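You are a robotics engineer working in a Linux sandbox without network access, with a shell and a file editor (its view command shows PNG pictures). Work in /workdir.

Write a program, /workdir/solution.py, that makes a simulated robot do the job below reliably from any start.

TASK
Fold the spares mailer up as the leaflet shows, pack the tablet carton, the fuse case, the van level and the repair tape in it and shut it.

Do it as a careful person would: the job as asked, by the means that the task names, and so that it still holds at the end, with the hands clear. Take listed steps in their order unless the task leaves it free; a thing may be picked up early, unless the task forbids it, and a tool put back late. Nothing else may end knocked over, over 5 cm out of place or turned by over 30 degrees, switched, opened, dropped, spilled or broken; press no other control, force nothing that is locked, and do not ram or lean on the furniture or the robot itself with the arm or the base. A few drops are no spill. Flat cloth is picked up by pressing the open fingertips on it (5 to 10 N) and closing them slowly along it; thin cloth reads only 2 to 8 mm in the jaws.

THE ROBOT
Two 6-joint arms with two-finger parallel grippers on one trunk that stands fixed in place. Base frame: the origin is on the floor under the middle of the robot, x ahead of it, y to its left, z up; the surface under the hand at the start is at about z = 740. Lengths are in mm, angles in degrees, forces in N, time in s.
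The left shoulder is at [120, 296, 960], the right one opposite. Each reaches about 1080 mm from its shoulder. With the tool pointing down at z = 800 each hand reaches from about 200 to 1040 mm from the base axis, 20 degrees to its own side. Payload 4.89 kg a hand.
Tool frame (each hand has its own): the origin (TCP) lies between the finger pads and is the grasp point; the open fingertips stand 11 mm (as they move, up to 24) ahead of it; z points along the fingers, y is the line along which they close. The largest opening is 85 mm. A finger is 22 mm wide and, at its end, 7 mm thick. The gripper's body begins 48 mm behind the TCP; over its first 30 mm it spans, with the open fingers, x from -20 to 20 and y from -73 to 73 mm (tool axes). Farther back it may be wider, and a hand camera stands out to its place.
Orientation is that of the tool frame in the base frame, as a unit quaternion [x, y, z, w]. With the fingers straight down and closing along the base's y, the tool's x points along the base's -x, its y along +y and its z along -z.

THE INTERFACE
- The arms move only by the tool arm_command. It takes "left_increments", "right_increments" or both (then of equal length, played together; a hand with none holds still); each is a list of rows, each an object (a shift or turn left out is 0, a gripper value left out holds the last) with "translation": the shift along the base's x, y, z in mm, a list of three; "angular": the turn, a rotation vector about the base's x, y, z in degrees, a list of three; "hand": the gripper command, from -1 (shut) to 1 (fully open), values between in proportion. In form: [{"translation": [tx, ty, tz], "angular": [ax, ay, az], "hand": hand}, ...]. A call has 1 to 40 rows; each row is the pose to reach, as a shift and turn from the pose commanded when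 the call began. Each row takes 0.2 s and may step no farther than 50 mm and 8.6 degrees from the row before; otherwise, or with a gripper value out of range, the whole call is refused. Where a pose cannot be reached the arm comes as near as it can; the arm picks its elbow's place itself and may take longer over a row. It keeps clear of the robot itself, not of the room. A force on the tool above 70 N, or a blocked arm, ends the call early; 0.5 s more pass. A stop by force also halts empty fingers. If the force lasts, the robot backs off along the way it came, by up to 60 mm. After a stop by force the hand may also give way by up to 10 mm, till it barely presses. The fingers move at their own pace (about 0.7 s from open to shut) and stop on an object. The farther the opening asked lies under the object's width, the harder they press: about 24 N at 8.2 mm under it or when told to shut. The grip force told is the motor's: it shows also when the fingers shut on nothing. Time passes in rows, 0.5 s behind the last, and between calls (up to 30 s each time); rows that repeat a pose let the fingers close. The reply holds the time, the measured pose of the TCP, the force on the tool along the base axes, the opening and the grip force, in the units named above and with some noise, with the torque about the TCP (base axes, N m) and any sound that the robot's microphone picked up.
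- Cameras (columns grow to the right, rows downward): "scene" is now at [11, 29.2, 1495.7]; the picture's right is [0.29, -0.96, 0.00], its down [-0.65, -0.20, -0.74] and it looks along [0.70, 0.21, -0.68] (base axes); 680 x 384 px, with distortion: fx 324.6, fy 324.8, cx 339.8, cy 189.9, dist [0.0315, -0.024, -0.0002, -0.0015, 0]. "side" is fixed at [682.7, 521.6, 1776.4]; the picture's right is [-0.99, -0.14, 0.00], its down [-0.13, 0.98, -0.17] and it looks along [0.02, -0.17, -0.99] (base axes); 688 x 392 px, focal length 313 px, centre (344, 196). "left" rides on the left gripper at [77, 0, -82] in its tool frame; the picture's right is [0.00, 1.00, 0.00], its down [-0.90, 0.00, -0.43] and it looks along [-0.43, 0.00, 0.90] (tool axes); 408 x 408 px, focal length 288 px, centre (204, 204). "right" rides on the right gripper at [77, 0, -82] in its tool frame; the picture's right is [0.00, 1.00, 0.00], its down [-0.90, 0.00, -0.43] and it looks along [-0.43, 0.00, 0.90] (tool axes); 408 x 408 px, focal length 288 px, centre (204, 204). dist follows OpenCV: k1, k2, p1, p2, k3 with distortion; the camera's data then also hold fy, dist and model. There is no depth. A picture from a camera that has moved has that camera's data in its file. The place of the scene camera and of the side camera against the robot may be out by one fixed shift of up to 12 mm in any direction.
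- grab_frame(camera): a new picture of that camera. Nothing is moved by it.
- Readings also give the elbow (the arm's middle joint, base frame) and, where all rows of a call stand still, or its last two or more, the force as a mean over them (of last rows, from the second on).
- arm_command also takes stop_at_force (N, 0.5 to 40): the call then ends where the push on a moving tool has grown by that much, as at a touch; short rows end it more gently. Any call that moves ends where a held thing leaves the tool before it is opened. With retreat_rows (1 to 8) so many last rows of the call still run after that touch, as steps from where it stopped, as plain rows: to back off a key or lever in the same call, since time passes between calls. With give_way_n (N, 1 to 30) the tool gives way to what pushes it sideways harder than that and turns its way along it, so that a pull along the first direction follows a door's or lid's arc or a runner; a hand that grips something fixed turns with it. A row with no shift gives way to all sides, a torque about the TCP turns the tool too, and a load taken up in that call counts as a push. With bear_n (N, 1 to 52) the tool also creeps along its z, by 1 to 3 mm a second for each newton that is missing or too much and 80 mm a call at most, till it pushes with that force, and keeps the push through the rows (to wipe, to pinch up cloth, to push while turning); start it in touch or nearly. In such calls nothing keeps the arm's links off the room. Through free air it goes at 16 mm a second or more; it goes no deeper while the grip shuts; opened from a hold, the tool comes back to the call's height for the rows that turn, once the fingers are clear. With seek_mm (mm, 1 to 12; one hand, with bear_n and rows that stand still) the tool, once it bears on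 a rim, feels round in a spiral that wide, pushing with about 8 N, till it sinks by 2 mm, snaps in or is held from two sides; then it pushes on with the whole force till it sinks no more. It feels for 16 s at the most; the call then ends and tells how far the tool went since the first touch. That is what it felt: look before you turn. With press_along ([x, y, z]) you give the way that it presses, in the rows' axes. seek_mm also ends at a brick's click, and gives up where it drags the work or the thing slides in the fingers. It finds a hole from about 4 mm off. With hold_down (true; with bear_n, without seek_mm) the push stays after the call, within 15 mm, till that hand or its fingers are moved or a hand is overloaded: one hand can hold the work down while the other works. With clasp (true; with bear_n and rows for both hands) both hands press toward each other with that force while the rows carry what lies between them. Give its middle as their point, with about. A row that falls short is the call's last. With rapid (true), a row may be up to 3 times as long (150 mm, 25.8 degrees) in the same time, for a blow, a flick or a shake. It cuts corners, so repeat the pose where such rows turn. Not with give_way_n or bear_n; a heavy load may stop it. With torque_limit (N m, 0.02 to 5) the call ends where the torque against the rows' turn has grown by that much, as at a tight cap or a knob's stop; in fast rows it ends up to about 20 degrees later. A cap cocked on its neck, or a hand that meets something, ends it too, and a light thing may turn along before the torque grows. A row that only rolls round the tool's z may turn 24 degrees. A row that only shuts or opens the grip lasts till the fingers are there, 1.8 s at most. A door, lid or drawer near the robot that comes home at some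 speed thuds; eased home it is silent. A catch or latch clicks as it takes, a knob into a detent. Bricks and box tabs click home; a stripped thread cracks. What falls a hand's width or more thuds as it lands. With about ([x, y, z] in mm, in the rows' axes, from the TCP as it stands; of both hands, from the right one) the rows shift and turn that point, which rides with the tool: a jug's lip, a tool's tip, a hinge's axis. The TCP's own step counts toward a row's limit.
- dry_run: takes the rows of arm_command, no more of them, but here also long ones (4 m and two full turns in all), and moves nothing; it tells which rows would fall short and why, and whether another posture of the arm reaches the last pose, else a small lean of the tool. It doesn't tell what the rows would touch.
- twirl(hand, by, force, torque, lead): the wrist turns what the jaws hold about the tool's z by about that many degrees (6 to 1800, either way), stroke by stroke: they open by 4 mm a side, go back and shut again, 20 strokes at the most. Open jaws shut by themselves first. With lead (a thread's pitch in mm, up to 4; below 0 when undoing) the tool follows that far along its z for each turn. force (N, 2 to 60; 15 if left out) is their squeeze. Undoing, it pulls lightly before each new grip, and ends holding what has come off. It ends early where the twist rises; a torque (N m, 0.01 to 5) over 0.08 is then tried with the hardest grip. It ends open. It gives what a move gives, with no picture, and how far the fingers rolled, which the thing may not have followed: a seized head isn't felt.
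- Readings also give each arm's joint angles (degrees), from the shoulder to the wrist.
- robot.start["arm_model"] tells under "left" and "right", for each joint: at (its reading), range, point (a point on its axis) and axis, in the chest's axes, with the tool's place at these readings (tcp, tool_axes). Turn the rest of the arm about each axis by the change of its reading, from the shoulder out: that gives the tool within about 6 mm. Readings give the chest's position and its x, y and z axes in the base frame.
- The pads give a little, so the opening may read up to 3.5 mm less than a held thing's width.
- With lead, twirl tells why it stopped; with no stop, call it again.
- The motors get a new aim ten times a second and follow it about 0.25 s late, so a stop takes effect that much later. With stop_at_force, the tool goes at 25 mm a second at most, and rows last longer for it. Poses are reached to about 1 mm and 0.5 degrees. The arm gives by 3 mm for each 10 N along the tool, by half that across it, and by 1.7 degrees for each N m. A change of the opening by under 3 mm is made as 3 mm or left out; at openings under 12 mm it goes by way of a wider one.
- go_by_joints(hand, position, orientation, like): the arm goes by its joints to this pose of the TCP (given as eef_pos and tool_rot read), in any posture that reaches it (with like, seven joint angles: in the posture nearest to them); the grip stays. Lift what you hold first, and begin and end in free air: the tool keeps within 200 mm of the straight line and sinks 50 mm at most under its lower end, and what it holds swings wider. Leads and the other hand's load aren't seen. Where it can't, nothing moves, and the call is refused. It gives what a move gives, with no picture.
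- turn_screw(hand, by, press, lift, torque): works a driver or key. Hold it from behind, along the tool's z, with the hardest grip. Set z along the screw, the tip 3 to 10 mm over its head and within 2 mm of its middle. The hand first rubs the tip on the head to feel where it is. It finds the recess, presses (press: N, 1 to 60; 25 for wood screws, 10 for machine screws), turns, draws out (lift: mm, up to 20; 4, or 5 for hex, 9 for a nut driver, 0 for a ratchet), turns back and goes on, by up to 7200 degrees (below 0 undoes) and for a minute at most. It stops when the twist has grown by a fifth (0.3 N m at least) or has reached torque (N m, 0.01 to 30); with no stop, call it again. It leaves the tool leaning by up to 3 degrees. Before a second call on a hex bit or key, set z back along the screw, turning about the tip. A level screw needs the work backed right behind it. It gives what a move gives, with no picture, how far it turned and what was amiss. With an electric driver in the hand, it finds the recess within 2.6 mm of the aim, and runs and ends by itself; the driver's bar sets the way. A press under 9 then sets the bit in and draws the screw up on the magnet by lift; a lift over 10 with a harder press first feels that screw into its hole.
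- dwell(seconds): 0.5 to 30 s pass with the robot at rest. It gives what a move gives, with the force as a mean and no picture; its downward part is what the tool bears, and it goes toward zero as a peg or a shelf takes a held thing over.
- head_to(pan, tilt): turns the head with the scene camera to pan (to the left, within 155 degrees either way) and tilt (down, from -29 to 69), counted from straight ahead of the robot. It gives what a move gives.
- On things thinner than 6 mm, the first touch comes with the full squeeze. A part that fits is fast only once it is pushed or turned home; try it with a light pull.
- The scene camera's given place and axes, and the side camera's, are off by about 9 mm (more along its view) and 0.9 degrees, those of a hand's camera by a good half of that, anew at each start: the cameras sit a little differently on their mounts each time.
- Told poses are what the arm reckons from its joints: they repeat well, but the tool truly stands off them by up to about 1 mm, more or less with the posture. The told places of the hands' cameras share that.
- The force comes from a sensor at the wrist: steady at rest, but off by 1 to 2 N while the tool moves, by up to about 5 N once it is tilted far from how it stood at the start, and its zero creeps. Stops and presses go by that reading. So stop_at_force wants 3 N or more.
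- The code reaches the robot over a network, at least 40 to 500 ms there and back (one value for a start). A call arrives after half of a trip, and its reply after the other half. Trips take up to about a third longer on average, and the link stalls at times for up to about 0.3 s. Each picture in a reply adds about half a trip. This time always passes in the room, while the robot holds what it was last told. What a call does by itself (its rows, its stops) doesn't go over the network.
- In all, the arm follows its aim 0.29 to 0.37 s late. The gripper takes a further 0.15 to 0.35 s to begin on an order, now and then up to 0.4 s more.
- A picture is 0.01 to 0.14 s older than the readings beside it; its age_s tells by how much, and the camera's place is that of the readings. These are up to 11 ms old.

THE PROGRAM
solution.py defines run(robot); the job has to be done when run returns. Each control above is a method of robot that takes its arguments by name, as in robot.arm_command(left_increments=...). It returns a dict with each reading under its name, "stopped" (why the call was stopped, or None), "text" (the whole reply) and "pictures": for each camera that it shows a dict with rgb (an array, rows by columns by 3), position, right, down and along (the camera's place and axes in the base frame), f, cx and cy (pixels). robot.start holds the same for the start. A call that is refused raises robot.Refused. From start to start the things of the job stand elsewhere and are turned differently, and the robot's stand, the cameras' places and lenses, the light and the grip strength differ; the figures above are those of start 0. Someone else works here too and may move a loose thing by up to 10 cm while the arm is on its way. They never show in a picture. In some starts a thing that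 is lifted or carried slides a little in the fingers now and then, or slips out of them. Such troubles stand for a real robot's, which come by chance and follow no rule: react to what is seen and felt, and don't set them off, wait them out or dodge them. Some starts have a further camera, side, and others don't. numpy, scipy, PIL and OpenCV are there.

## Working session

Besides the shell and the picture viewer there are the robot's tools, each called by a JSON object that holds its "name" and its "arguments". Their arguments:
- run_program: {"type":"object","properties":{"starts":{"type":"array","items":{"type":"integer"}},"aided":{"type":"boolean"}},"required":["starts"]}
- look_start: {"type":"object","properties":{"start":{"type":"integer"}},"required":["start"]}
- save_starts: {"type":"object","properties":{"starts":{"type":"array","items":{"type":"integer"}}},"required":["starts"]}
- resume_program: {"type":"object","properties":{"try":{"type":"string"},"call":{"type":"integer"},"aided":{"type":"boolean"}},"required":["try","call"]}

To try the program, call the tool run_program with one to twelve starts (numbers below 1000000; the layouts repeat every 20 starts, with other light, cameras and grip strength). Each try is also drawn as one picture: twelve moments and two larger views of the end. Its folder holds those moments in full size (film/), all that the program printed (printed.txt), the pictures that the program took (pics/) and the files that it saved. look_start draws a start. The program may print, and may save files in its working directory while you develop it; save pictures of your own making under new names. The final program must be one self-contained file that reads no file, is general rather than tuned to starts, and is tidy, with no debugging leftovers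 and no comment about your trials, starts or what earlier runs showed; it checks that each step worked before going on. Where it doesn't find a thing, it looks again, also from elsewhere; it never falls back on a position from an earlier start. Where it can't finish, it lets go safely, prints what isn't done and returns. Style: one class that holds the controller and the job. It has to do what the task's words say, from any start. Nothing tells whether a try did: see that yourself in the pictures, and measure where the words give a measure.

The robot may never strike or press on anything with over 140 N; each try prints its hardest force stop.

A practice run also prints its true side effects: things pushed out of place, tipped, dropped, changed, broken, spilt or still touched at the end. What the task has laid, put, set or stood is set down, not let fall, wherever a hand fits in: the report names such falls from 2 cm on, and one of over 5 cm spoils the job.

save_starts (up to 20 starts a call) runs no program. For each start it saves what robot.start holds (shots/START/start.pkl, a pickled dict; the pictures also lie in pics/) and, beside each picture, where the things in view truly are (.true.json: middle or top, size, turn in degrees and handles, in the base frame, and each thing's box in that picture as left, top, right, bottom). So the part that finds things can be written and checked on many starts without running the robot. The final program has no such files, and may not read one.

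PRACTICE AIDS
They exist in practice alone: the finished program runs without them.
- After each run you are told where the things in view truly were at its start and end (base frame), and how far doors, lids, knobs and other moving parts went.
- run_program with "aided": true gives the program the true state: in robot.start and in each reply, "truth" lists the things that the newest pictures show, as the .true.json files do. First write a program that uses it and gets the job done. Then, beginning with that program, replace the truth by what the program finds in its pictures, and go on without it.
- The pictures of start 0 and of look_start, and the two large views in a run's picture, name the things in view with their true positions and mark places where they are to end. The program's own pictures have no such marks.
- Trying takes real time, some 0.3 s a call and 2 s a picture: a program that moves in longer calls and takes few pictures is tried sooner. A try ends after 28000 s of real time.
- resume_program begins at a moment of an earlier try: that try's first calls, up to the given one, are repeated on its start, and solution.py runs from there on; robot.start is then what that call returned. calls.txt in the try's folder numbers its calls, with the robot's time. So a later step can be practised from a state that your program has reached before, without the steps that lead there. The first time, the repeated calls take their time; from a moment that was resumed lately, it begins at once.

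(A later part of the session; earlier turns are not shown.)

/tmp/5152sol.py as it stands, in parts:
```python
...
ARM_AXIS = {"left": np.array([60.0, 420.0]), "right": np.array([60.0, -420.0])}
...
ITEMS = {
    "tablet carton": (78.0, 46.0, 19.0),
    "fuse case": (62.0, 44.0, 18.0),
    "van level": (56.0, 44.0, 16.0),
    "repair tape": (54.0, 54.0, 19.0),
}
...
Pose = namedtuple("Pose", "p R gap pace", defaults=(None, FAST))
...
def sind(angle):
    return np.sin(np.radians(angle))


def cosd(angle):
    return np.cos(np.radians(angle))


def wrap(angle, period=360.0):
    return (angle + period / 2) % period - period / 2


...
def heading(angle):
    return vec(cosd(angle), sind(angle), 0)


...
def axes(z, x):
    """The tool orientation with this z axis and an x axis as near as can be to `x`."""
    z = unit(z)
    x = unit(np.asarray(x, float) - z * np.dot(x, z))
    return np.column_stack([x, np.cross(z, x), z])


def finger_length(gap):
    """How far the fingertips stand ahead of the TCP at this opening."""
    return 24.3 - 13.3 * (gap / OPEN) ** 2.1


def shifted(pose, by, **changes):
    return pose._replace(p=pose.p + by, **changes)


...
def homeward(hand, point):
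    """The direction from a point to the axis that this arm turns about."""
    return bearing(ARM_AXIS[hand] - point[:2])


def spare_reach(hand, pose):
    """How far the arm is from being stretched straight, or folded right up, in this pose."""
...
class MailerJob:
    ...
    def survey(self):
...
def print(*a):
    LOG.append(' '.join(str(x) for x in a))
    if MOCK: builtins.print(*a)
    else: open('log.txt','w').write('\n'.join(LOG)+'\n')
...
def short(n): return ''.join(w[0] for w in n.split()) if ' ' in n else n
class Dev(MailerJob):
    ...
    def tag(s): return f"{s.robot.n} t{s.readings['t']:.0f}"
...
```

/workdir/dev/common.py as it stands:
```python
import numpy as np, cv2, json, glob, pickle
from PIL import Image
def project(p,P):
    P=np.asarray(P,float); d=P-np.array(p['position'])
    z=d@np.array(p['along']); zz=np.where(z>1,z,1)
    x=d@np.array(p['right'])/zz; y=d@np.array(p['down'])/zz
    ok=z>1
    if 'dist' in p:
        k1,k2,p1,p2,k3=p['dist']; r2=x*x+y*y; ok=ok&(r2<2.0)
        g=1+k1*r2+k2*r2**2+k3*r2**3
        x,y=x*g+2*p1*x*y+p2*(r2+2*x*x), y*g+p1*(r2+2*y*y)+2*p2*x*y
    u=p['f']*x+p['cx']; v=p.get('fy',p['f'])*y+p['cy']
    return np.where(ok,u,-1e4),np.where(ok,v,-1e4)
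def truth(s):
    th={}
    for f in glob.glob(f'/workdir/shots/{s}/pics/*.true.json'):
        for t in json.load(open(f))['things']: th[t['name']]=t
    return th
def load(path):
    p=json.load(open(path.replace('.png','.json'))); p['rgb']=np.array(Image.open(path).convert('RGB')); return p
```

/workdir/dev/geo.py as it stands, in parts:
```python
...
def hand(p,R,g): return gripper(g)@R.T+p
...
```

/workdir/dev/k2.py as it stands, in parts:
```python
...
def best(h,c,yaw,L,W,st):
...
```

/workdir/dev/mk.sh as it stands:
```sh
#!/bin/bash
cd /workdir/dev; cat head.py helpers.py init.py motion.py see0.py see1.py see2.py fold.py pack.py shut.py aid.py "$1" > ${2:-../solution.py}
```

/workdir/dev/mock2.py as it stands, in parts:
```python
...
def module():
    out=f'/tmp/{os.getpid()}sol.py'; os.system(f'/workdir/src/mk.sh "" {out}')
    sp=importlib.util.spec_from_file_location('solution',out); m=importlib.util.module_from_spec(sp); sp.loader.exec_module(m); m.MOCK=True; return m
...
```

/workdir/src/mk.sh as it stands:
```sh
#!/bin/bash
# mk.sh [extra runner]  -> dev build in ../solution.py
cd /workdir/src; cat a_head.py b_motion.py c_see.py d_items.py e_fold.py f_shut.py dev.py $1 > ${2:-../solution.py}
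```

View /tmp/m.png

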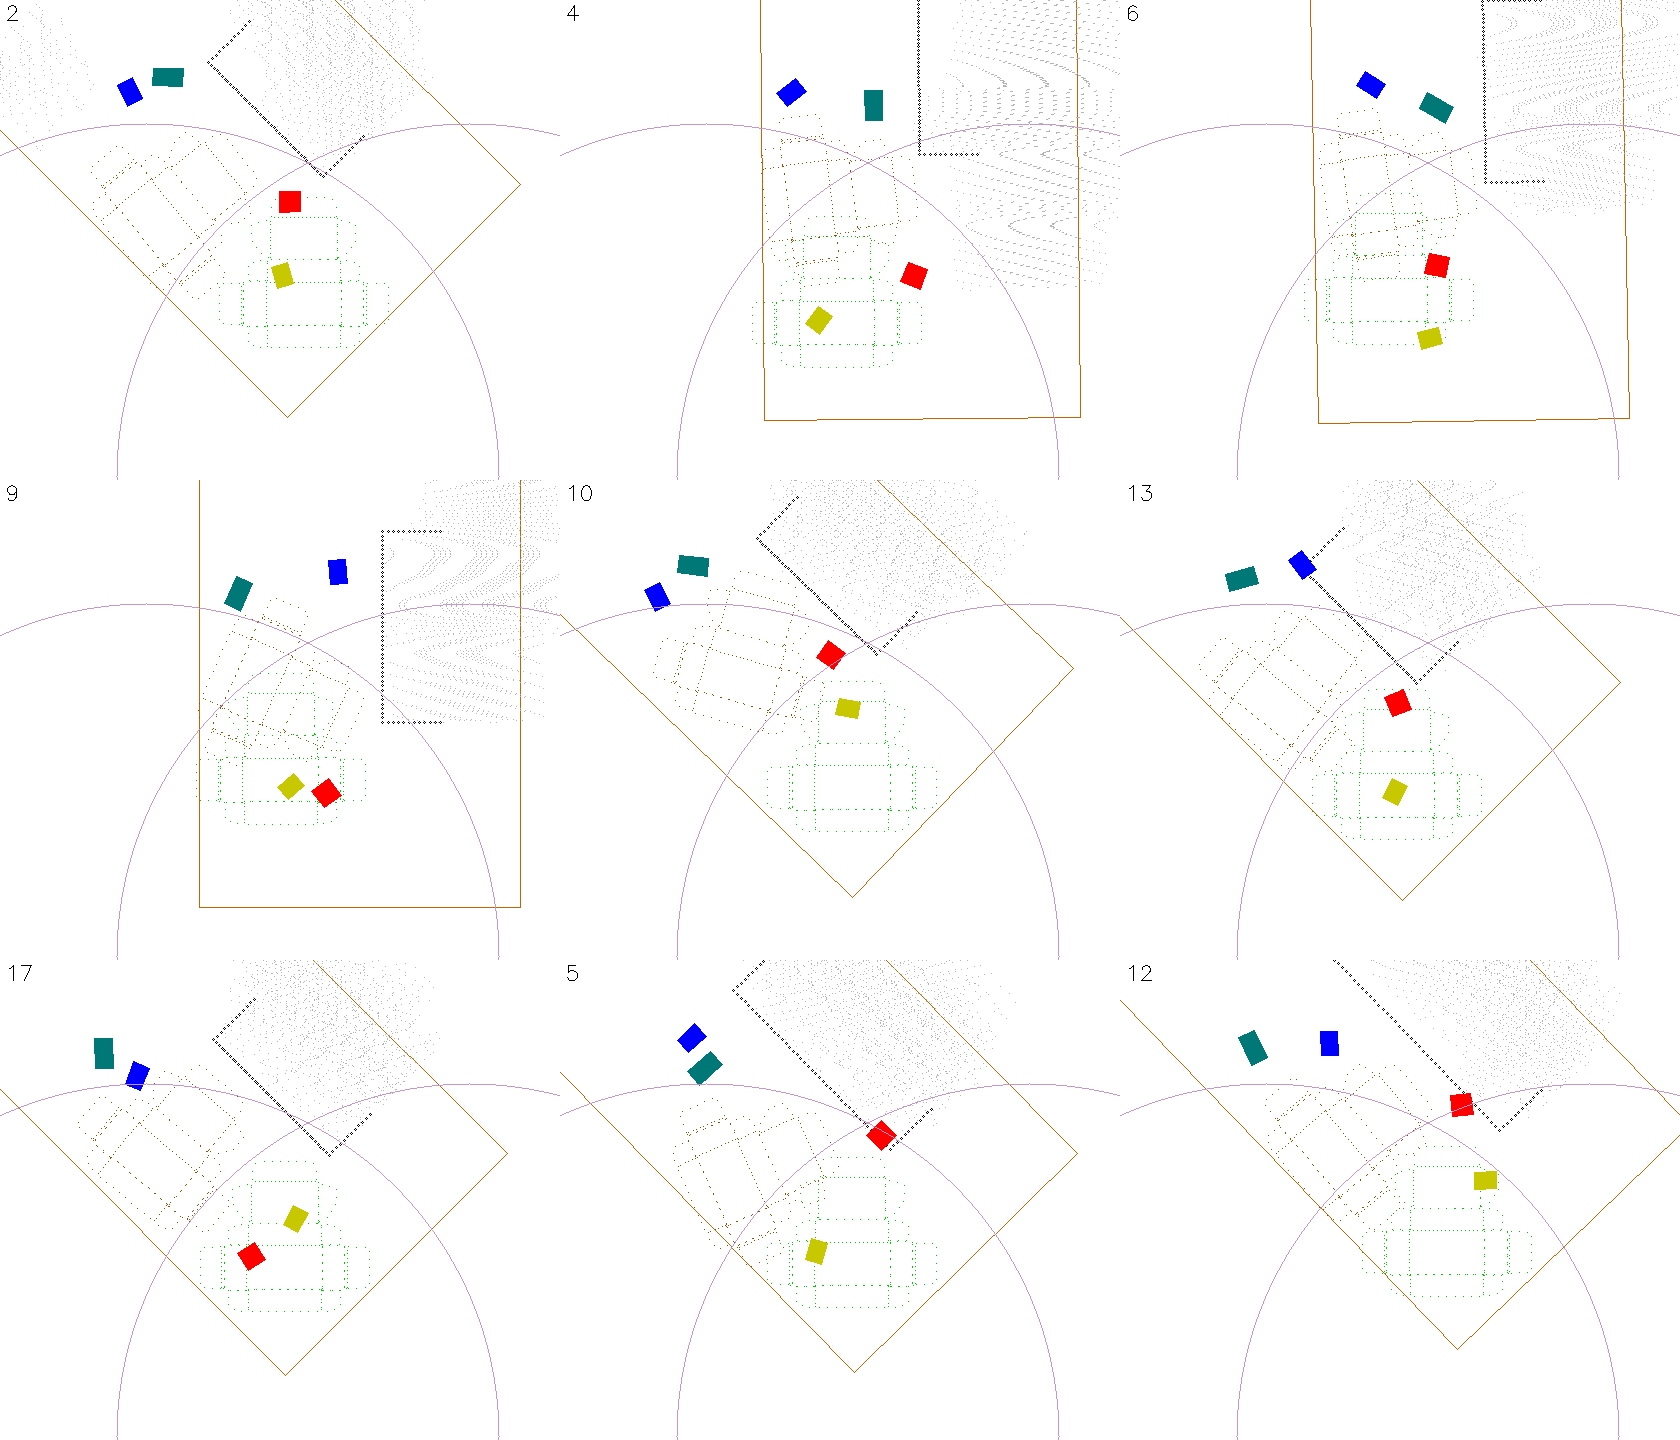

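```bash
cd /workdir/dev; sed -n 1,110p pack.py
```

```text
    # ------------------------------------------------------------------ handling the things

    @staticmethod
    def spare_reach(hand, pose):
        """How far the arm is from being stretched straight, or folded right up, in this pose."""
        wrist = pose.p - 242 * pose.R[:, 2] - vec(*ARM_AXIS[hand], 960)
        offset = np.degrees(np.arcsin(min(1, 127 / np.hypot(*wrist[:2]))))
        out = heading(bearing(wrist) + (offset if hand == "left" else -offset))
        joint = wrist - 100 * unit(np.cross(pose.R[:, 2], np.cross(UP, out)))
        stretch = np.hypot(joint @ out, joint[2])
        return min(817 - stretch, stretch - 135)

    def plan_grasp(self, name, hand, packing=False):
        """The plainest grasp of a thing within the hand's reach, or None."""
        centre, yaw = self.items[name]
        length, width, height = ITEMS[name]
        home = bearing(ARM_AXIS[hand] - centre[:2])
        round_one = length == width
        options = []
        for quarter, skew, tilt, off_centre in product(range(4), (0, -10, 10, -20, 20, -30, 30),
                                                       (20, 14) if packing else (0, 12, 22, 30, 37, 43), (0, 1)):
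            if packing and (quarter % 2 or off_centre):
                continue
            along, span = (width, length) if quarter % 2 else (length, width)
            square = (home if round_one else yaw) + 90 * quarter
            gap = span if round_one else span / cosd(skew) + 22 * abs(sind(skew) / cosd(skew))
            out = heading(square + skew)
            if gap > 69 or abs(wrap(square + skew - home)) > 105 or (round_one and off_centre):
                continue
            rotation = axes(-out * sind(tilt) - UP * cosd(tilt), out)
            tips = (centre + heading(square) * off_centre * (along / 2 - 17)
                    + UP * max(height - 12, 4 + 11 * sind(tilt)))
            pose = Pose(tips - rotation[:, 2] * finger_length(span), rotation, min(OPEN, gap + 26))
            if min(self.spare_reach(hand, shifted(pose, UP * rise)) for rise in (0, 40)) > 7:
                fingers = [tips + rotation[:, 1] * way * (pose.gap / 2 + 7) + out * back
                           for way in (-1, 1) for back in (-8, 8, 8 + tilt / 2)]
                crowding = max(0, 16 - self.clearance(fingers, name))
                cost = abs(tilt - 20 * packing) + (0.1 if round_one else 1.5) * abs(skew) + 6 * off_centre + 30 * (quarter % 2) + 8 * crowding
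                upright = tilt == 0 and quarter % 2 == 0 and not off_centre
                options.append((cost, Grasp(pose, span, upright, 90 * quarter + skew)))
        return min(options, key=lambda option: option[0])[1] if options else None

    def look_at_item(self, name, hand):
        centre = self.items[name][0]
        out = unit(vec(*(ARM_AXIS[hand] - centre[:2]), 0))
        for slant in range(0, 45, 4):
            pose = swung(self.overlook(centre, 130, bearing(out)), centre, np.cross(UP, out), slant)
            pose = shifted(pose, UP * max(0, TABLE + 130 - pose.p[2]))
            if self.spare_reach(hand, pose) > 15:
                break
        self.travel(hand, pose)
        self.find_item(name, hand)

    def travel(self, hand, goal, height=None):
        """Goes up, across and down to a pose, high enough to pass over the mailer as it stands."""
        height = height or (265.0 if self.angles["back"] else 150.0)
        start = self.aim[hand]
        way = [shifted(pose, UP * max(0.0, TABLE + height - pose.p[2]), pace=FAST) for pose in (start, goal)]
        for i, pose in enumerate(way):
            while self.spare_reach(hand, pose) < 10 and np.linalg.norm(ARM_AXIS[hand] - pose.p[:2]) > 600:
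                pose = shifted(pose, 10 * unit(vec(*(ARM_AXIS[hand] - pose.p[:2]), 0)))
            way[i] = pose
        self.go(hand, way[0], way[0], way[1], way[1], goal)

    def pick(self, name, hand, packing=False):
        """Takes a thing up.  Returns the grasp."""
        self.look_at_item(name, hand)
        grasp = self.plan_grasp(name, hand, packing)
        near = shifted(grasp.pose, UP * 22 - grasp.pose.R[:, 2] * 10)
        self.go(hand, shifted(near, -near.R[:, 2] * 50), near, near, grasp.pose._replace(pace=SLOW))
        self.jaws(hand, grasp.span - (6 if name == 'repair tape' else 9))
        self.go(hand, shifted(self.aim[hand], UP * 25, pace=SLOW))
        self.note("picked " + name)
        return grasp

    def put(self, name, hand, grasp, place, azimuth, play=20.0):
        """Sets the thing in the hand down with its middle over `place` and the camera toward `azimuth`."""
        centre, yaw = self.items[name]
        swing = azimuth - bearing(grasp.pose.R[:, 0])
        goal = shifted(swung(grasp.pose, centre, UP, swing), place - centre, gap=None)
        above = shifted(goal, UP * 75 + heading(azimuth) * 15)
        self.travel(hand, above)
        self.go(hand, shifted(goal, UP * 30, pace=BRISK), shifted(goal, UP * 5, pace=SLOW))
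        self.touch_down(hand, 9, 3.0)
        self.note("set " + name)
        self.jaws(hand, grasp.span + play)
        self.go(hand, shifted(self.aim[hand], UP * 30, pace=SLOW), shifted(self.aim[hand], UP * 95 + heading(azimuth) * 20))
        self.items[name] = (vec(*place[:2], TABLE), azimuth - grasp.twist + 10 * round(wrap(grasp.twist, 90) / 10))

    def free_spot(self, name, hand):
        """A place in easy reach where neither the blank nor a hand at work will pass."""
        lanes = [(side * x, y, 0) for side in HAND for x in (270, 320, 370) for y in (-40, 40)]
        busy = [self.workplace + np.vstack([BLANK, lanes]) @ turn(UP, -90).T]
        busy += [p + BLANK @ turn(UP, a).T for p, a in self.route(vec(0, 0, 0), self.workplace, -90.0)]
        busy = cKDTree(np.vstack(busy + [self.origin + BLANK @ turn(UP, self.yaw).T])[:, :2])
        places = [vec(x, y, TABLE) for x in range(340, 900, 20) for y in range(-500, 700, 20)]
        places = [p for p in places if 430 < np.linalg.norm(p[:2] - ARM_AXIS[hand]) < 865
                  and (p - self.corner) @ self.inward < self.depth - 190
                  and self.inside_table(p)[0] > 60 and self.fixtures.query(p[:2])[0] > 110]
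        return max(places, key=lambda p: min(busy.query(p[:2])[0], 90) + 1.5 * min(self.clearance(p, name), 80)
                   - 0.05 * np.linalg.norm(p - self.workplace))

    def set_aside(self, name, hand):
        place = self.free_spot(name, hand)
        grasp = self.pick(name, hand)
        self.put(name, hand, grasp, place, bearing(ARM_AXIS[hand] - place[:2]))
        if MOCK: print('   aside',name,place,'tilt',round(np.degrees(np.arccos(-grasp.pose.R[2,2]))),grasp[1:])

    def stow(self, name, hand):
        """Puts a thing in its place in the mailer."""
```

```bash
cd /workdir/dev; cat > g1.py <<'E'
from mock2 import *
m=module()
from itertools import product
for n in range(20):
    T=truth(n); o=[]
    for name in('tablet carton','fuse case'):
        t=T[name]; centre=A(*t['centre'][:2],740); yaw=t['yaw']; length,width,height=m.ITEMS[name]
        for hand in('left','right'):
            d=np.linalg.norm(centre[:2]-m.ARM_AXIS[hand])
            if d>1130: continue
            home=m.homeward(hand,centre); best=[]
            for quarter,tilt,off,skew in product(range(4),(0,12,22,30,37,43),(0,1),(0,-10,10,-20,20,-30,30)):
                along,span=(width,length) if quarter%2 else (length,width)
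                square=yaw+90*quarter; gap=(span+22*abs(m.sind(skew)))/m.cosd(skew)
                if gap>69 or abs(m.wrap(square+skew-home))>105: continue
                out=m.heading(square+skew); R=m.axes(-out*m.sind(tilt)-m.UP*m.cosd(tilt),out)
                tips=centre+m.heading(square)*off*(along/2-17)+m.UP*max(height-12,4+11*m.sind(tilt))
                pose=m.Pose(tips-R[:,2]*m.finger_length(span),R)
                best.append((round(min(m.spare_reach(hand,m.shifted(pose,m.UP*r)) for r in(0,40))),quarter%2,tilt,off,skew))
            o.append('%s %s d%.0f rel %.0f best %s'%(m.short(name),hand[0],d,m.wrap(yaw-home,180),max(best)))
    print(n,' | '.join(o))
E
python3 g1.py
```

```text
0 tc l d1051 rel 49 best (26, 0, 43, 1, -30) | fc l d885 rel 2 best (205, 0, 43, 1, 0)
1 tc l d970 rel 20 best (125, 0, 43, 1, -20) | fc l d1030 rel 39 best (53, 0, 43, 1, -30)
2 tc l d1041 rel -88 best (-36, 0, 43, 0, 30) | fc l d1002 rel 25 best (86, 0, 43, 1, -30)
3 tc l d1032 rel 49 best (44, 0, 43, 1, -30) | fc l d858 rel 63 best (216, 1, 43, 1, 10)
4 tc l d1059 rel 25 best (35, 0, 43, 1, -30) | tc r d1046 rel -22 best (48, 0, 43, 1, 30) | fc l d1023 rel -38 best (62, 0, 43, 1, 30)
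5 tc l d958 rel -48 best (125, 0, 43, 1, 30) | fc l d1038 rel -49 best (39, 0, 43, 1, 30)
6 tc l d1056 rel 85 best (-52, 0, 43, 0, -30) | tc r d1038 rel 38 best (53, 0, 43, 1, -30) | fc l d1056 rel 72 best (20, 1, 43, 1, 10)
7 tc l d1002 rel -81 best (20, 0, 43, 1, 30) | fc l d887 rel 44 best (191, 0, 43, 1, -30)
8 tc l d1003 rel -19 best (92, 0, 43, 1, 20) | fc l d1013 rel 6 best (76, 0, 43, 1, -10)
9 tc l d974 rel -10 best (123, 0, 43, 1, 10) | tc r d1119 rel -56 best (-53, 0, 43, 1, 30) | fc l d1118 rel 31 best (-32, 0, 43, 1, -30) | fc r d1057 rel -14 best (31, 0, 43, 1, 20)
10 tc l d1018 rel 82 best (-8, 0, 43, 1, -30) | fc l d944 rel 20 best (145, 0, 43, 1, -20)
11 tc l d909 rel -72 best (134, 0, 43, 1, 30) | fc l d1042 rel -44 best (39, 0, 43, 1, 30)
12 tc l d1013 rel 23 best (82, 0, 43, 1, -20) | fc l d1036 rel 10 best (52, 0, 43, 1, -10)
13 tc l d985 rel -78 best (45, 0, 43, 1, 30) | fc l d1022 rel 42 best (57, 0, 43, 1, -30)
14 tc l d913 rel 85 best (89, 0, 43, 0, -30) | fc l d1041 rel 54 best (24, 0, 43, 1, -30)
15 tc l d1056 rel -52 best (22, 0, 43, 1, 30) | fc l d1019 rel -70 best (54, 1, 43, 1, -10)
16 tc l d1033 rel -45 best (53, 0, 43, 1, 30) | fc l d941 rel -36 best (145, 0, 43, 1, 30)
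17 tc l d1003 rel -4 best (94, 0, 43, 1, 0) | fc l d938 rel -22 best (150, 0, 43, 1, 20)
18 tc l d1038 rel -27 best (56, 0, 43, 1, 30) | fc l d916 rel 25 best (173, 0, 43, 1, -30)
19 tc l d1009 rel 34 best (83, 0, 43, 1, -30) | fc l d960 rel 81 best (117, 1, 43, 1, 10)
```

```bash
cd /workdir/src; cat > ../dev/r_survey.py <<'E'

def run(robot):
    import pickle
    j=Dev(robot)
    try: j.survey()
    finally:
        pickle.dump(dict(corner=j.corner,edge=j.edge,inward=j.inward,depth=j.depth,fixtures=j.fixtures.data,workplace=j.workplace,items=j.items,origin=j.origin,yaw=j.yaw,truth=j.robot.tr),open('survey.pkl','wb'))
    print(j.tag(),{short(k):(v[0]-j.robot.tr[k]['centre'])[:2].round() for k,v in j.items.items()})
E
./mk.sh ../dev/r_survey.py
```

```text
(no output)
```

{"name": "run_program", "arguments": {"starts": [40,41,42,43,44,45,46,47,48,49], "aided": true}}

```text
start 40: the program ran to its end; ended at 57 s after 37 calls; force stops 0; side effects: none; picture: runs/024_start40/film.png
truly, at the start (base frame, mm): spares mailer middle [752.0, 404.0, 741.0], turned -103.0 degrees; tablet carton middle [1111.0, 372.0, 749.0], turned -134.0 degrees; spares mailer inside top [756.0, 403.0, 743.0], turned -103.0 degrees; fuse case middle [925.0, 605.0, 749.0], turned 14.0 degrees; van level middle [775.0, 108.0, 748.0], turned 84.0 degrees; repair tape middle [590.0, 99.0, 749.0], turned 19.0 degrees; spares mailer left front ear middle [697.0, 540.0, 741.0], turned to -0.0 degrees (shut 90.0, open 0.0); spares mailer front wall middle [669.0, 423.0, 741.0], turned to 0.0 degrees (shut 90.0, open 0.0); spares mailer right inner wall middle [707.0, 217.0, 741.0], turned to 0.0 degrees (shut 90.0, open 0.0); spares mailer right wall top middle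 [715.0, 248.0, 741.0], turned to 0.0 degrees (shut 90.0, open 0.0); spares mailer left outer wall middle [781.0, 528.0, 741.0], turned to -0.0 degrees (shut 90.0, open 0.0); spares mailer left wall top middle [789.0, 559.0, 741.0], turned to 0.0 degrees (shut 90.0, open 0.0); spares mailer right front ear middle [642.0, 306.0, 741.0], turned to -0.0 degrees (shut 90.0, open 0.0); spares mailer left inner wall middle [796.0, 590.0, 741.0], turned to 0.0 degrees (shut 90.0, open 0.0); spares mailer right outer wall middle [722.0, 279.0, 741.0], turned to -0.0 degrees (shut 90.0, open 0.0); spares mailer right back ear middle [806.0, 268.0, 741.0], turned to 0.0 degrees (shut 90.0, open 0.0)
truly, at the end (base frame, mm): spares mailer middle [752.0, 404.0, 741.0], turned -103.0 degrees; tablet carton middle [1111.0, 372.0, 749.0], turned -134.0 degrees; spares mailer inside top [756.0, 403.0, 743.0], turned -103.0 degrees; fuse case middle [925.0, 605.0, 749.0], turned 14.0 degrees; van level middle [775.0, 108.0, 748.0], turned 84.0 degrees; repair tape middle [590.0, 99.0, 749.0], turned 19.0 degrees; spares mailer front wall middle [669.0, 423.0, 741.0], turned to 0.0 degrees (shut 90.0, open 0.0); spares mailer right front ear middle [642.0, 306.0, 741.0], turned to -0.0 degrees (shut 90.0, open 0.0); spares mailer right outer wall middle [722.0, 279.0, 741.0], turned to -0.0 degrees (shut 90.0, open 0.0); spares mailer back wall middle [835.0, 384.0, 741.0], turned to -0.0 degrees (shut 90.0, open 0.0); spares mailer right wall top middle [715.0, 248.0, 741.0], turned to 0.0 degrees (shut 90.0, open 0.0); spares mailer left front ear middle [697.0, 540.0, 741.0], turned to -0.0 degrees (shut 90.0, open 0.0); spares mailer right back ear middle [806.0, 268.0, 741.0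], turned to 0.0 degrees (shut 90.0, open 0.0); spares mailer left outer wall middle [781.0, 528.0, 741.0], turned to -0.0 degrees (shut 90.0, open 0.0); spares mailer right inner wall middle [707.0, 217.0, 741.0], turned to 0.0 degrees (shut 90.0, open 0.0); spares mailer left back ear middle [861.0, 501.0, 741.0], turned to 0.0 degrees (shut 90.0, open 0.0)
truly, parts that move: spares mailer left front ear turns from 90 (shut) to 0 (open) degrees: -0 at the start, -0 to -0 on the way, -0 at the end; spares mailer front wall turns from 90 (shut) to 0 (open) degrees: 0 at the start, 0 to 0 on the way, 0 at the end; spares mailer right inner wall turns from 90 (shut) to 0 (open) degrees: 0 at the start, 0 to 0 on the way, 0 at the end; spares mailer right wall top turns from 90 (shut) to 0 (open) degrees: 0 at the start, 0 to 0 on the way, 0 at the end; spares mailer left outer wall turns from 90 (shut) to 0 (open) degrees: -0 at the start, -0 to -0 on the way, -0 at the end; spares mailer left wall top turns from 90 (shut) to 0 (open) degrees: 0 at the start, 0 to 0 on the way, 0 at the end; spares mailer right front ear turns from 90 (shut) to 0 (open) degrees: -0 at the start, -0 to -0 on the way, -0 at the end; spares mailer left inner wall turns from 90 (shut) to 0 (open) degrees: 0 at the start, 0 to 0 on the way, 0 at the end

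start 41: the program ran to its end; ended at 52 s after 37 calls; force stops 0; side effects: none; picture: runs/024_start41/film.png
truly, at the start (base frame, mm): spares mailer middle [755.0, 407.0, 741.0], turned -130.0 degrees; tablet carton middle [1003.0, 647.0, 749.0], turned 34.0 degrees; spares mailer inside top [758.0, 405.0, 743.0], turned -130.0 degrees; fuse case middle [1089.0, 455.0, 749.0], turned 41.0 degrees; van level middle [657.0, 154.0, 748.0], turned 85.0 degrees; repair tape middle [651.0, 16.0, 749.0], turned -153.0 degrees; spares mailer front wall middle [690.0, 463.0, 741.0], turned to 0.0 degrees (shut 90.0, open 0.0); spares mailer left front ear middle [768.0, 553.0, 741.0], turned to -0.0 degrees (shut 90.0, open 0.0); spares mailer right front ear middle [613.0, 371.0, 741.0], turned to -0.0 degrees (shut 90.0, open 0.0); spares mailer right inner wall middle [631.0, 261.0, 741.0], turned to 0.0 degrees (shut 90.0, open 0.0); spares mailer left outer wall middle [837.0, 504.0, 741.0], turned to -0.0 degrees (shut 90.0, open 0.0); spares mailer right wall top middle [651.0, 286.0, 741.0], turned to 0.0 degrees (shut 90.0, open 0.0); spares mailer right outer wall middle [672.0, 310.0, 741.0], turned to -0.0 degrees (shut 90.0, open 0.0); spares mailer left wall top middle [858.0, 529.0, 741.0], turned to 0.0 degrees (shut 90.0, open 0.0); spares mailer left inner wall middle [879.0, 553.0, 741.0], turned to 0.0 degrees (shut 90.0, open 0.0); spares mailer right back ear middle [741.0, 262.0, 741.0], turned to 0.0 degrees (shut 90.0, open 0.0)
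truly, at the end (base frame, mm): spares mailer middle [755.0, 407.0, 741.0], turned -130.0 degrees; tablet carton middle [1003.0, 647.0, 749.0], turned 34.0 degrees; spares mailer inside top [758.0, 405.0, 743.0], turned -130.0 degrees; fuse case middle [1089.0, 455.0, 749.0], turned 41.0 degrees; van level middle [657.0, 154.0, 748.0], turned 85.0 degrees; repair tape middle [651.0, 16.0, 749.0], turned -153.0 degrees; spares mailer front wall middle [690.0, 463.0, 741.0], turned to 0.0 degrees (shut 90.0, open 0.0); spares mailer right front ear middle [613.0, 371.0, 741.0], turned to -0.0 degrees (shut 90.0, open 0.0); spares mailer right outer wall middle [672.0, 310.0, 741.0], turned to -0.0 degrees (shut 90.0, open 0.0); spares mailer right wall top middle [651.0, 286.0, 741.0], turned to 0.0 degrees (shut 90.0, open 0.0); spares mailer back wall middle [820.0, 352.0, 741.0], turned to -0.0 degrees (shut 90.0, open 0.0); spares mailer right back ear middle [741.0, 262.0, 741.0], turned to 0.0 degrees (shut 90.0, open 0.0); spares mailer right inner wall middle [631.0, 261.0, 741.0], turned to 0.0 degrees (shut 90.0, open 0.0); spares mailer left front ear middle [768.0, 553.0, 741.0], turned to -0.0 degrees (shut 90.0, open 0.0); spares mailer left outer wall middle [837.0, 504.0, 741.0], turned to -0.0 degrees (shut 90.0, open 0.0); spares mailer left back ear middle [896.0, 444.0, 741.0], turned to 0.0 degrees (shut 90.0, open 0.0)
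truly, parts that move: spares mailer front wall turns from 90 (shut) to 0 (open) degrees: 0 at the start, 0 to 0 on the way, 0 at the end; spares mailer left front ear turns from 90 (shut) to 0 (open) degrees: -0 at the start, -0 to -0 on the way, -0 at the end; spares mailer right front ear turns from 90 (shut) to 0 (open) degrees: -0 at the start, -0 to -0 on the way, -0 at the end; spares mailer right inner wall turns from 90 (shut) to 0 (open) degrees: 0 at the start, 0 to 0 on the way, 0 at the end; spares mailer left outer wall turns from 90 (shut) to 0 (open) degrees: -0 at the start, -0 to -0 on the way, -0 at the end; spares mailer right wall top turns from 90 (shut) to 0 (open) degrees: 0 at the start, 0 to 0 on the way, 0 at the end; spares mailer right outer wall turns from 90 (shut) to 0 (open) degrees: -0 at the start, -0 to -0 on the way, -0 at the end; spares mailer left wall top turns from 90 (shut) to 0 (open) degrees: 0 at the start, 0 to 0 on the way, 0 at the end

start 42: the program ran to its end; ended at 55 s after 37 calls; force stops 0; side effects: none; picture: runs/024_start42/film.png
truly, at the start (base frame, mm): spares mailer middle [722.0, 390.0, 741.0], turned -141.0 degrees; tablet carton middle [1099.0, 363.0, 749.0], turned -91.0 degrees; spares mailer inside top [725.0, 387.0, 743.0], turned -141.0 degrees; fuse case middle [1061.0, 462.0, 749.0], turned 27.0 degrees; van level middle [583.0, 65.0, 748.0], turned 17.0 degrees; repair tape middle [775.0, 46.0, 749.0], turned -178.0 degrees; spares mailer right front ear middle [576.0, 379.0, 741.0], turned to -0.0 degrees (shut 90.0, open 0.0); spares mailer right wall top middle [598.0, 288.0, 741.0], turned to 0.0 degrees (shut 90.0, open 0.0); spares mailer right inner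 wall middle [574.0, 268.0, 741.0], turned to 0.0 degrees (shut 90.0, open 0.0); spares mailer right outer wall middle [623.0, 309.0, 741.0], turned to -0.0 degrees (shut 90.0, open 0.0); spares mailer front wall middle [668.0, 456.0, 741.0], turned to 0.0 degrees (shut 90.0, open 0.0); spares mailer right lid wing middle [746.0, 189.0, 741.0], turned to 0.0 degrees (shut 90.0, open 0.0); spares mailer right back ear middle [683.0, 249.0, 741.0], turned to 0.0 degrees (shut 90.0, open 0.0); spares mailer left front ear middle [761.0, 531.0, 741.0], turned to -0.0 degrees (shut 90.0, open 0.0); spares mailer back wall middle [776.0, 323.0, 741.0], turned to -0.0 degrees (shut 90.0, open 0.0); spares mailer lid middle [829.0, 259.0, 741.0], turned to -0.0 degrees (shut 90.0, open 0.0)
truly, at the end (base frame, mm): spares mailer middle [722.0, 390.0, 741.0], turned -141.0 degrees; tablet carton middle [1099.0, 363.0, 749.0], turned -91.0 degrees; spares mailer inside top [725.0, 387.0, 743.0], turned -141.0 degrees; fuse case middle [1061.0, 462.0, 749.0], turned 27.0 degrees; van level middle [583.0, 65.0, 748.0], turned 17.0 degrees; repair tape middle [775.0, 46.0, 749.0], turned -178.0 degrees; spares mailer right outer wall middle [623.0, 309.0, 741.0], turned to -0.0 degrees (shut 90.0, open 0.0); spares mailer right front ear middle [576.0, 379.0, 741.0], turned to -0.0 degrees (shut 90.0, open 0.0); spares mailer front wall middle [668.0, 456.0, 741.0], turned to 0.0 degrees (shut 90.0, open 0.0); spares mailer right wall top middle [598.0, 288.0, 741.0], turned to 0.0 degrees (shut 90.0, open 0.0); spares mailer right inner wall middle [574.0, 268.0, 741.0], turned to 0.0 degrees (shut 90.0, open 0.0); spares mailer right back ear middle [683.0, 249.0, 741.0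], turned to 0.0 degrees (shut 90.0, open 0.0); spares mailer back wall middle [776.0, 323.0, 741.0], turned to -0.0 degrees (shut 90.0, open 0.0); spares mailer left front ear middle [761.0, 531.0, 741.0], turned to -0.0 degrees (shut 90.0, open 0.0); spares mailer left outer wall middle [821.0, 470.0, 741.0], turned to -0.0 degrees (shut 90.0, open 0.0); spares mailer right lid wing middle [746.0, 189.0, 741.0], turned to 0.0 degrees (shut 90.0, open 0.0)
truly, parts that move: spares mailer right front ear turns from 90 (shut) to 0 (open) degrees: -0 at the start, -0 to -0 on the way, -0 at the end; spares mailer right wall top turns from 90 (shut) to 0 (open) degrees: 0 at the start, 0 to 0 on the way, 0 at the end; spares mailer right inner wall turns from 90 (shut) to 0 (open) degrees: 0 at the start, 0 to 0 on the way, 0 at the end; spares mailer right outer wall turns from 90 (shut) to 0 (open) degrees: -0 at the start, -0 to -0 on the way, -0 at the end; spares mailer front wall turns from 90 (shut) to 0 (open) degrees: 0 at the start, 0 to 0 on the way, 0 at the end; spares mailer right lid wing turns from 90 (shut) to 0 (open) degrees: 0 at the start, 0 to 0 on the way, 0 at the end; spares mailer right back ear turns from 90 (shut) to 0 (open) degrees: 0 at the start, 0 to 0 on the way, 0 at the end; spares mailer left front ear turns from 90 (shut) to 0 (open) degrees: -0 at the start, -0 to -0 on the way, -0 at the end

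start 43: the program ran to its end; ended at 55 s after 37 calls; force stops 0; side effects: none; picture: runs/024_start43/film.png
truly, at the start (base frame, mm): spares mailer middle [722.0, 257.0, 741.0], turned -96.0 degrees; tablet carton middle [1092.0, 431.0, 749.0], turned -130.0 degrees; spares mailer inside top [726.0, 257.0, 743.0], turned -96.0 degrees; fuse case middle [918.0, 428.0, 749.0], turned -116.0 degrees; van level middle [601.0, 60.0, 748.0], turned -62.0 degrees; repair tape middle [793.0, 46.0, 749.0], turned 62.0 degrees; spares mailer right inner wall middle [701.0, 67.0, 741.0], turned to 0.0 degrees (shut 90.0, open 0.0); spares mailer right front ear middle [625.0, 147.0, 741.0], turned to -0.0 degrees (shut 90.0, open 0.0); spares mailer right wall top middle [705.0, 98.0, 741.0], turned to 0.0 degrees (shut 90.0, open 0.0); spares mailer left front ear middle [651.0, 385.0, 741.0], turned to -0.0 degrees (shut 90.0, open 0.0); spares mailer right outer wall middle [708.0, 131.0, 741.0], turned to -0.0 degrees (shut 90.0, open 0.0); spares mailer left inner wall middle [742.0, 448.0, 741.0], turned to 0.0 degrees (shut 90.0, open 0.0); spares mailer left wall top middle [739.0, 416.0, 741.0], turned to 0.0 degrees (shut 90.0, open 0.0); spares mailer left outer wall middle [735.0, 384.0, 741.0], turned to -0.0 degrees (shut 90.0, open 0.0); spares mailer front wall middle [637.0, 266.0, 741.0], turned to 0.0 degrees (shut 90.0, open 0.0); spares mailer right back ear middle [793.0, 129.0, 741.0], turned to 0.0 degrees (shut 90.0, open 0.0)
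truly, at the end (base frame, mm): spares mailer middle [722.0, 257.0, 741.0], turned -96.0 degrees; tablet carton middle [1092.0, 431.0, 749.0], turned -130.0 degrees; spares mailer inside top [726.0, 257.0, 743.0], turned -96.0 degrees; fuse case middle [918.0, 428.0, 749.0], turned -116.0 degrees; van level middle [601.0, 60.0, 748.0], turned -62.0 degrees; repair tape middle [793.0, 46.0, 749.0], turned 62.0 degrees; spares mailer front wall middle [637.0, 266.0, 741.0], turned to 0.0 degrees (shut 90.0, open 0.0); spares mailer left front ear middle [651.0, 385.0, 741.0], turned to -0.0 degrees (shut 90.0, open 0.0); spares mailer right front ear middle [625.0, 147.0, 741.0], turned to -0.0 degrees (shut 90.0, open 0.0); spares mailer left outer wall middle [735.0, 384.0, 741.0], turned to -0.0 degrees (shut 90.0, open 0.0); spares mailer right outer wall middle [708.0, 131.0, 741.0], turned to -0.0 degrees (shut 90.0, open 0.0); spares mailer back wall middle [807.0, 248.0, 741.0], turned to -0.0 degrees (shut 90.0, open 0.0); spares mailer left wall top middle [739.0, 416.0, 741.0], turned to 0.0 degrees (shut 90.0, open 0.0); spares mailer right wall top middle [705.0, 98.0, 741.0], turned to 0.0 degrees (shut 90.0, open 0.0); spares mailer left back ear middle [818.0, 368.0, 741.0], turned to 0.0 degrees (shut 90.0, open 0.0); spares mailer right back ear middle [793.0, 129.0, 741.0], turned to 0.0 degrees (shut 90.0, open 0.0)
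truly, parts that move: spares mailer right inner wall turns from 90 (shut) to 0 (open) degrees: 0 at the start, 0 to 0 on the way, 0 at the end; spares mailer right front ear turns from 90 (shut) to 0 (open) degrees: -0 at the start, -0 to -0 on the way, -0 at the end; spares mailer right wall top turns from 90 (shut) to 0 (open) degrees: 0 at the start, 0 to 0 on the way, 0 at the end; spares mailer left front ear turns from 90 (shut) to 0 (open) degrees: -0 at the start, -0 to -0 on the way, -0 at the end; spares mailer right outer wall turns from 90 (shut) to 0 (open) degrees: -0 at the start, -0 to -0 on the way, -0 at the end; spares mailer left inner wall turns from 90 (shut) to 0 (open) degrees: 0 at the start, 0 to 0 on the way, 0 at the end; spares mailer left wall top turns from 90 (shut) to 0 (open) degrees: 0 at the start, 0 to 0 on the way, 0 at the end; spares mailer left outer wall turns from 90 (shut) to 0 (open) degrees: -0 at the start, -0 to -0 on the way, -0 at the end

start 44: the program ran to its end; ended at 51 s after 37 calls; force stops 0; side effects: none; picture: runs/024_start44/film.png
truly, at the start (base frame, mm): spares mailer middle [779.0, 151.0, 741.0], turned -173.0 degrees; tablet carton middle [1025.0, -16.0, 749.0], turned 1.0 degrees; spares mailer inside top [779.0, 147.0, 743.0], turned -173.0 degrees; fuse case middle [1059.0, 198.0, 749.0], turned 129.0 degrees; van level middle [467.0, 126.0, 748.0], turned -37.0 degrees; repair tape middle [583.0, -121.0, 749.0], turned -21.0 degrees; spares mailer right front ear middle [649.0, 220.0, 741.0], turned to -0.0 degrees (shut 90.0, open 0.0); spares mailer front wall middle [768.0, 236.0, 741.0], turned to 0.0 degrees (shut 90.0, open 0.0); leaflet middle [740.0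, -310.0, 873.0], turned -178.0 degrees; spares mailer right lid wing middle [692.0, -31.0, 741.0], turned to 0.0 degrees (shut 90.0, open 0.0); spares mailer right back ear middle [670.0, 53.0, 741.0], turned to 0.0 degrees (shut 90.0, open 0.0); spares mailer right outer wall middle [652.0, 136.0, 741.0], turned to -0.0 degrees (shut 90.0, open 0.0); spares mailer right wall top middle [620.0, 132.0, 741.0], turned to 0.0 degrees (shut 90.0, open 0.0); spares mailer left front ear middle [887.0, 250.0, 741.0], turned to -0.0 degrees (shut 90.0, open 0.0); spares mailer right inner wall middle [588.0, 128.0, 741.0], turned to 0.0 degrees (shut 90.0, open 0.0); spares mailer tuck flap middle [810.0, -96.0, 741.0], turned to -0.0 degrees (shut 90.0, open 0.0)
truly, at the end (base frame, mm): spares mailer middle [779.0, 151.0, 741.0], turned -173.0 degrees; tablet carton middle [1025.0, -16.0, 749.0], turned 1.0 degrees; spares mailer inside top [779.0, 147.0, 743.0], turned -173.0 degrees; fuse case middle [1059.0, 198.0, 749.0], turned 129.0 degrees; van level middle [467.0, 126.0, 748.0], turned -37.0 degrees; repair tape middle [583.0, -121.0, 749.0], turned -21.0 degrees; spares mailer right outer wall middle [652.0, 136.0, 741.0], turned to -0.0 degrees (shut 90.0, open 0.0); spares mailer right front ear middle [649.0, 220.0, 741.0], turned to -0.0 degrees (shut 90.0, open 0.0); spares mailer front wall middle [768.0, 236.0, 741.0], turned to 0.0 degrees (shut 90.0, open 0.0); spares mailer right wall top middle [620.0, 132.0, 741.0], turned to 0.0 degrees (shut 90.0, open 0.0); spares mailer right inner wall middle [588.0, 128.0, 741.0], turned to 0.0 degrees (shut 90.0, open 0.0); spares mailer right back ear middle [670.0, 53.0, 741.0], turned to 0.0 degrees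 (shut 90.0, open 0.0); spares mailer back wall middle [789.0, 66.0, 741.0], turned to -0.0 degrees (shut 90.0, open 0.0); spares mailer left front ear middle [887.0, 250.0, 741.0], turned to -0.0 degrees (shut 90.0, open 0.0); spares mailer left outer wall middle [905.0, 167.0, 741.0], turned to -0.0 degrees (shut 90.0, open 0.0); spares mailer right lid wing middle [692.0, -31.0, 741.0], turned to 0.0 degrees (shut 90.0, open 0.0)
truly, parts that move: spares mailer right front ear turns from 90 (shut) to 0 (open) degrees: -0 at the start, -0 to -0 on the way, -0 at the end; spares mailer front wall turns from 90 (shut) to 0 (open) degrees: 0 at the start, 0 to 0 on the way, 0 at the end; spares mailer right lid wing turns from 90 (shut) to 0 (open) degrees: 0 at the start, 0 to 0 on the way, 0 at the end; spares mailer right back ear turns from 90 (shut) to 0 (open) degrees: 0 at the start, 0 to 0 on the way, 0 at the end; spares mailer right outer wall turns from 90 (shut) to 0 (open) degrees: -0 at the start, -0 to -0 on the way, -0 at the end; spares mailer right wall top turns from 90 (shut) to 0 (open) degrees: 0 at the start, 0 to 0 on the way, 0 at the end; spares mailer left front ear turns from 90 (shut) to 0 (open) degrees: -0 at the start, -0 to -0 on the way, -0 at the end; spares mailer right inner wall turns from 90 (shut) to 0 (open) degrees: 0 at the start, 0 to 0 on the way, 0 at the end

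start 45: the program ran to its end; ended at 81 s after 50 calls; force stops 0; side effects: none; picture: runs/024_start45/film.png
truly, at the start (base frame, mm): spares mailer middle [722.0, 352.0, 741.0], turned -156.0 degrees; tablet carton middle [1018.0, 422.0, 749.0], turned 132.0 degrees; spares mailer inside top [724.0, 349.0, 743.0], turned -156.0 degrees; fuse case middle [1097.0, 458.0, 749.0], turned 133.0 degrees; van level middle [542.0, 132.0, 748.0], turned -18.0 degrees; repair tape middle [844.0, -36.0, 749.0], turned 134.0 degrees; spares mailer right front ear middle [579.0, 380.0, 741.0], turned to -0.0 degrees (shut 90.0, open 0.0); spares mailer right inner wall middle [547.0, 274.0, 741.0], turned to 0.0 degrees (shut 90.0, open 0.0); spares mailer right wall top middle [576.0, 287.0, 741.0], turned to 0.0 degrees (shut 90.0, open 0.0); spares mailer right lid wing middle [693.0, 153.0, 741.0], turned to 0.0 degrees (shut 90.0, open 0.0); spares mailer right outer wall middle [606.0, 300.0, 741.0], turned to -0.0 degrees (shut 90.0, open 0.0); spares mailer front wall middle [688.0, 430.0, 741.0], turned to 0.0 degrees (shut 90.0, open 0.0); spares mailer right back ear middle [647.0, 227.0, 741.0], turned to 0.0 degrees (shut 90.0, open 0.0); spares mailer tuck flap middle [824.0, 125.0, 741.0], turned to -0.0 degrees (shut 90.0, open 0.0); spares mailer lid middle [792.0, 198.0, 741.0], turned to -0.0 degrees (shut 90.0, open 0.0)
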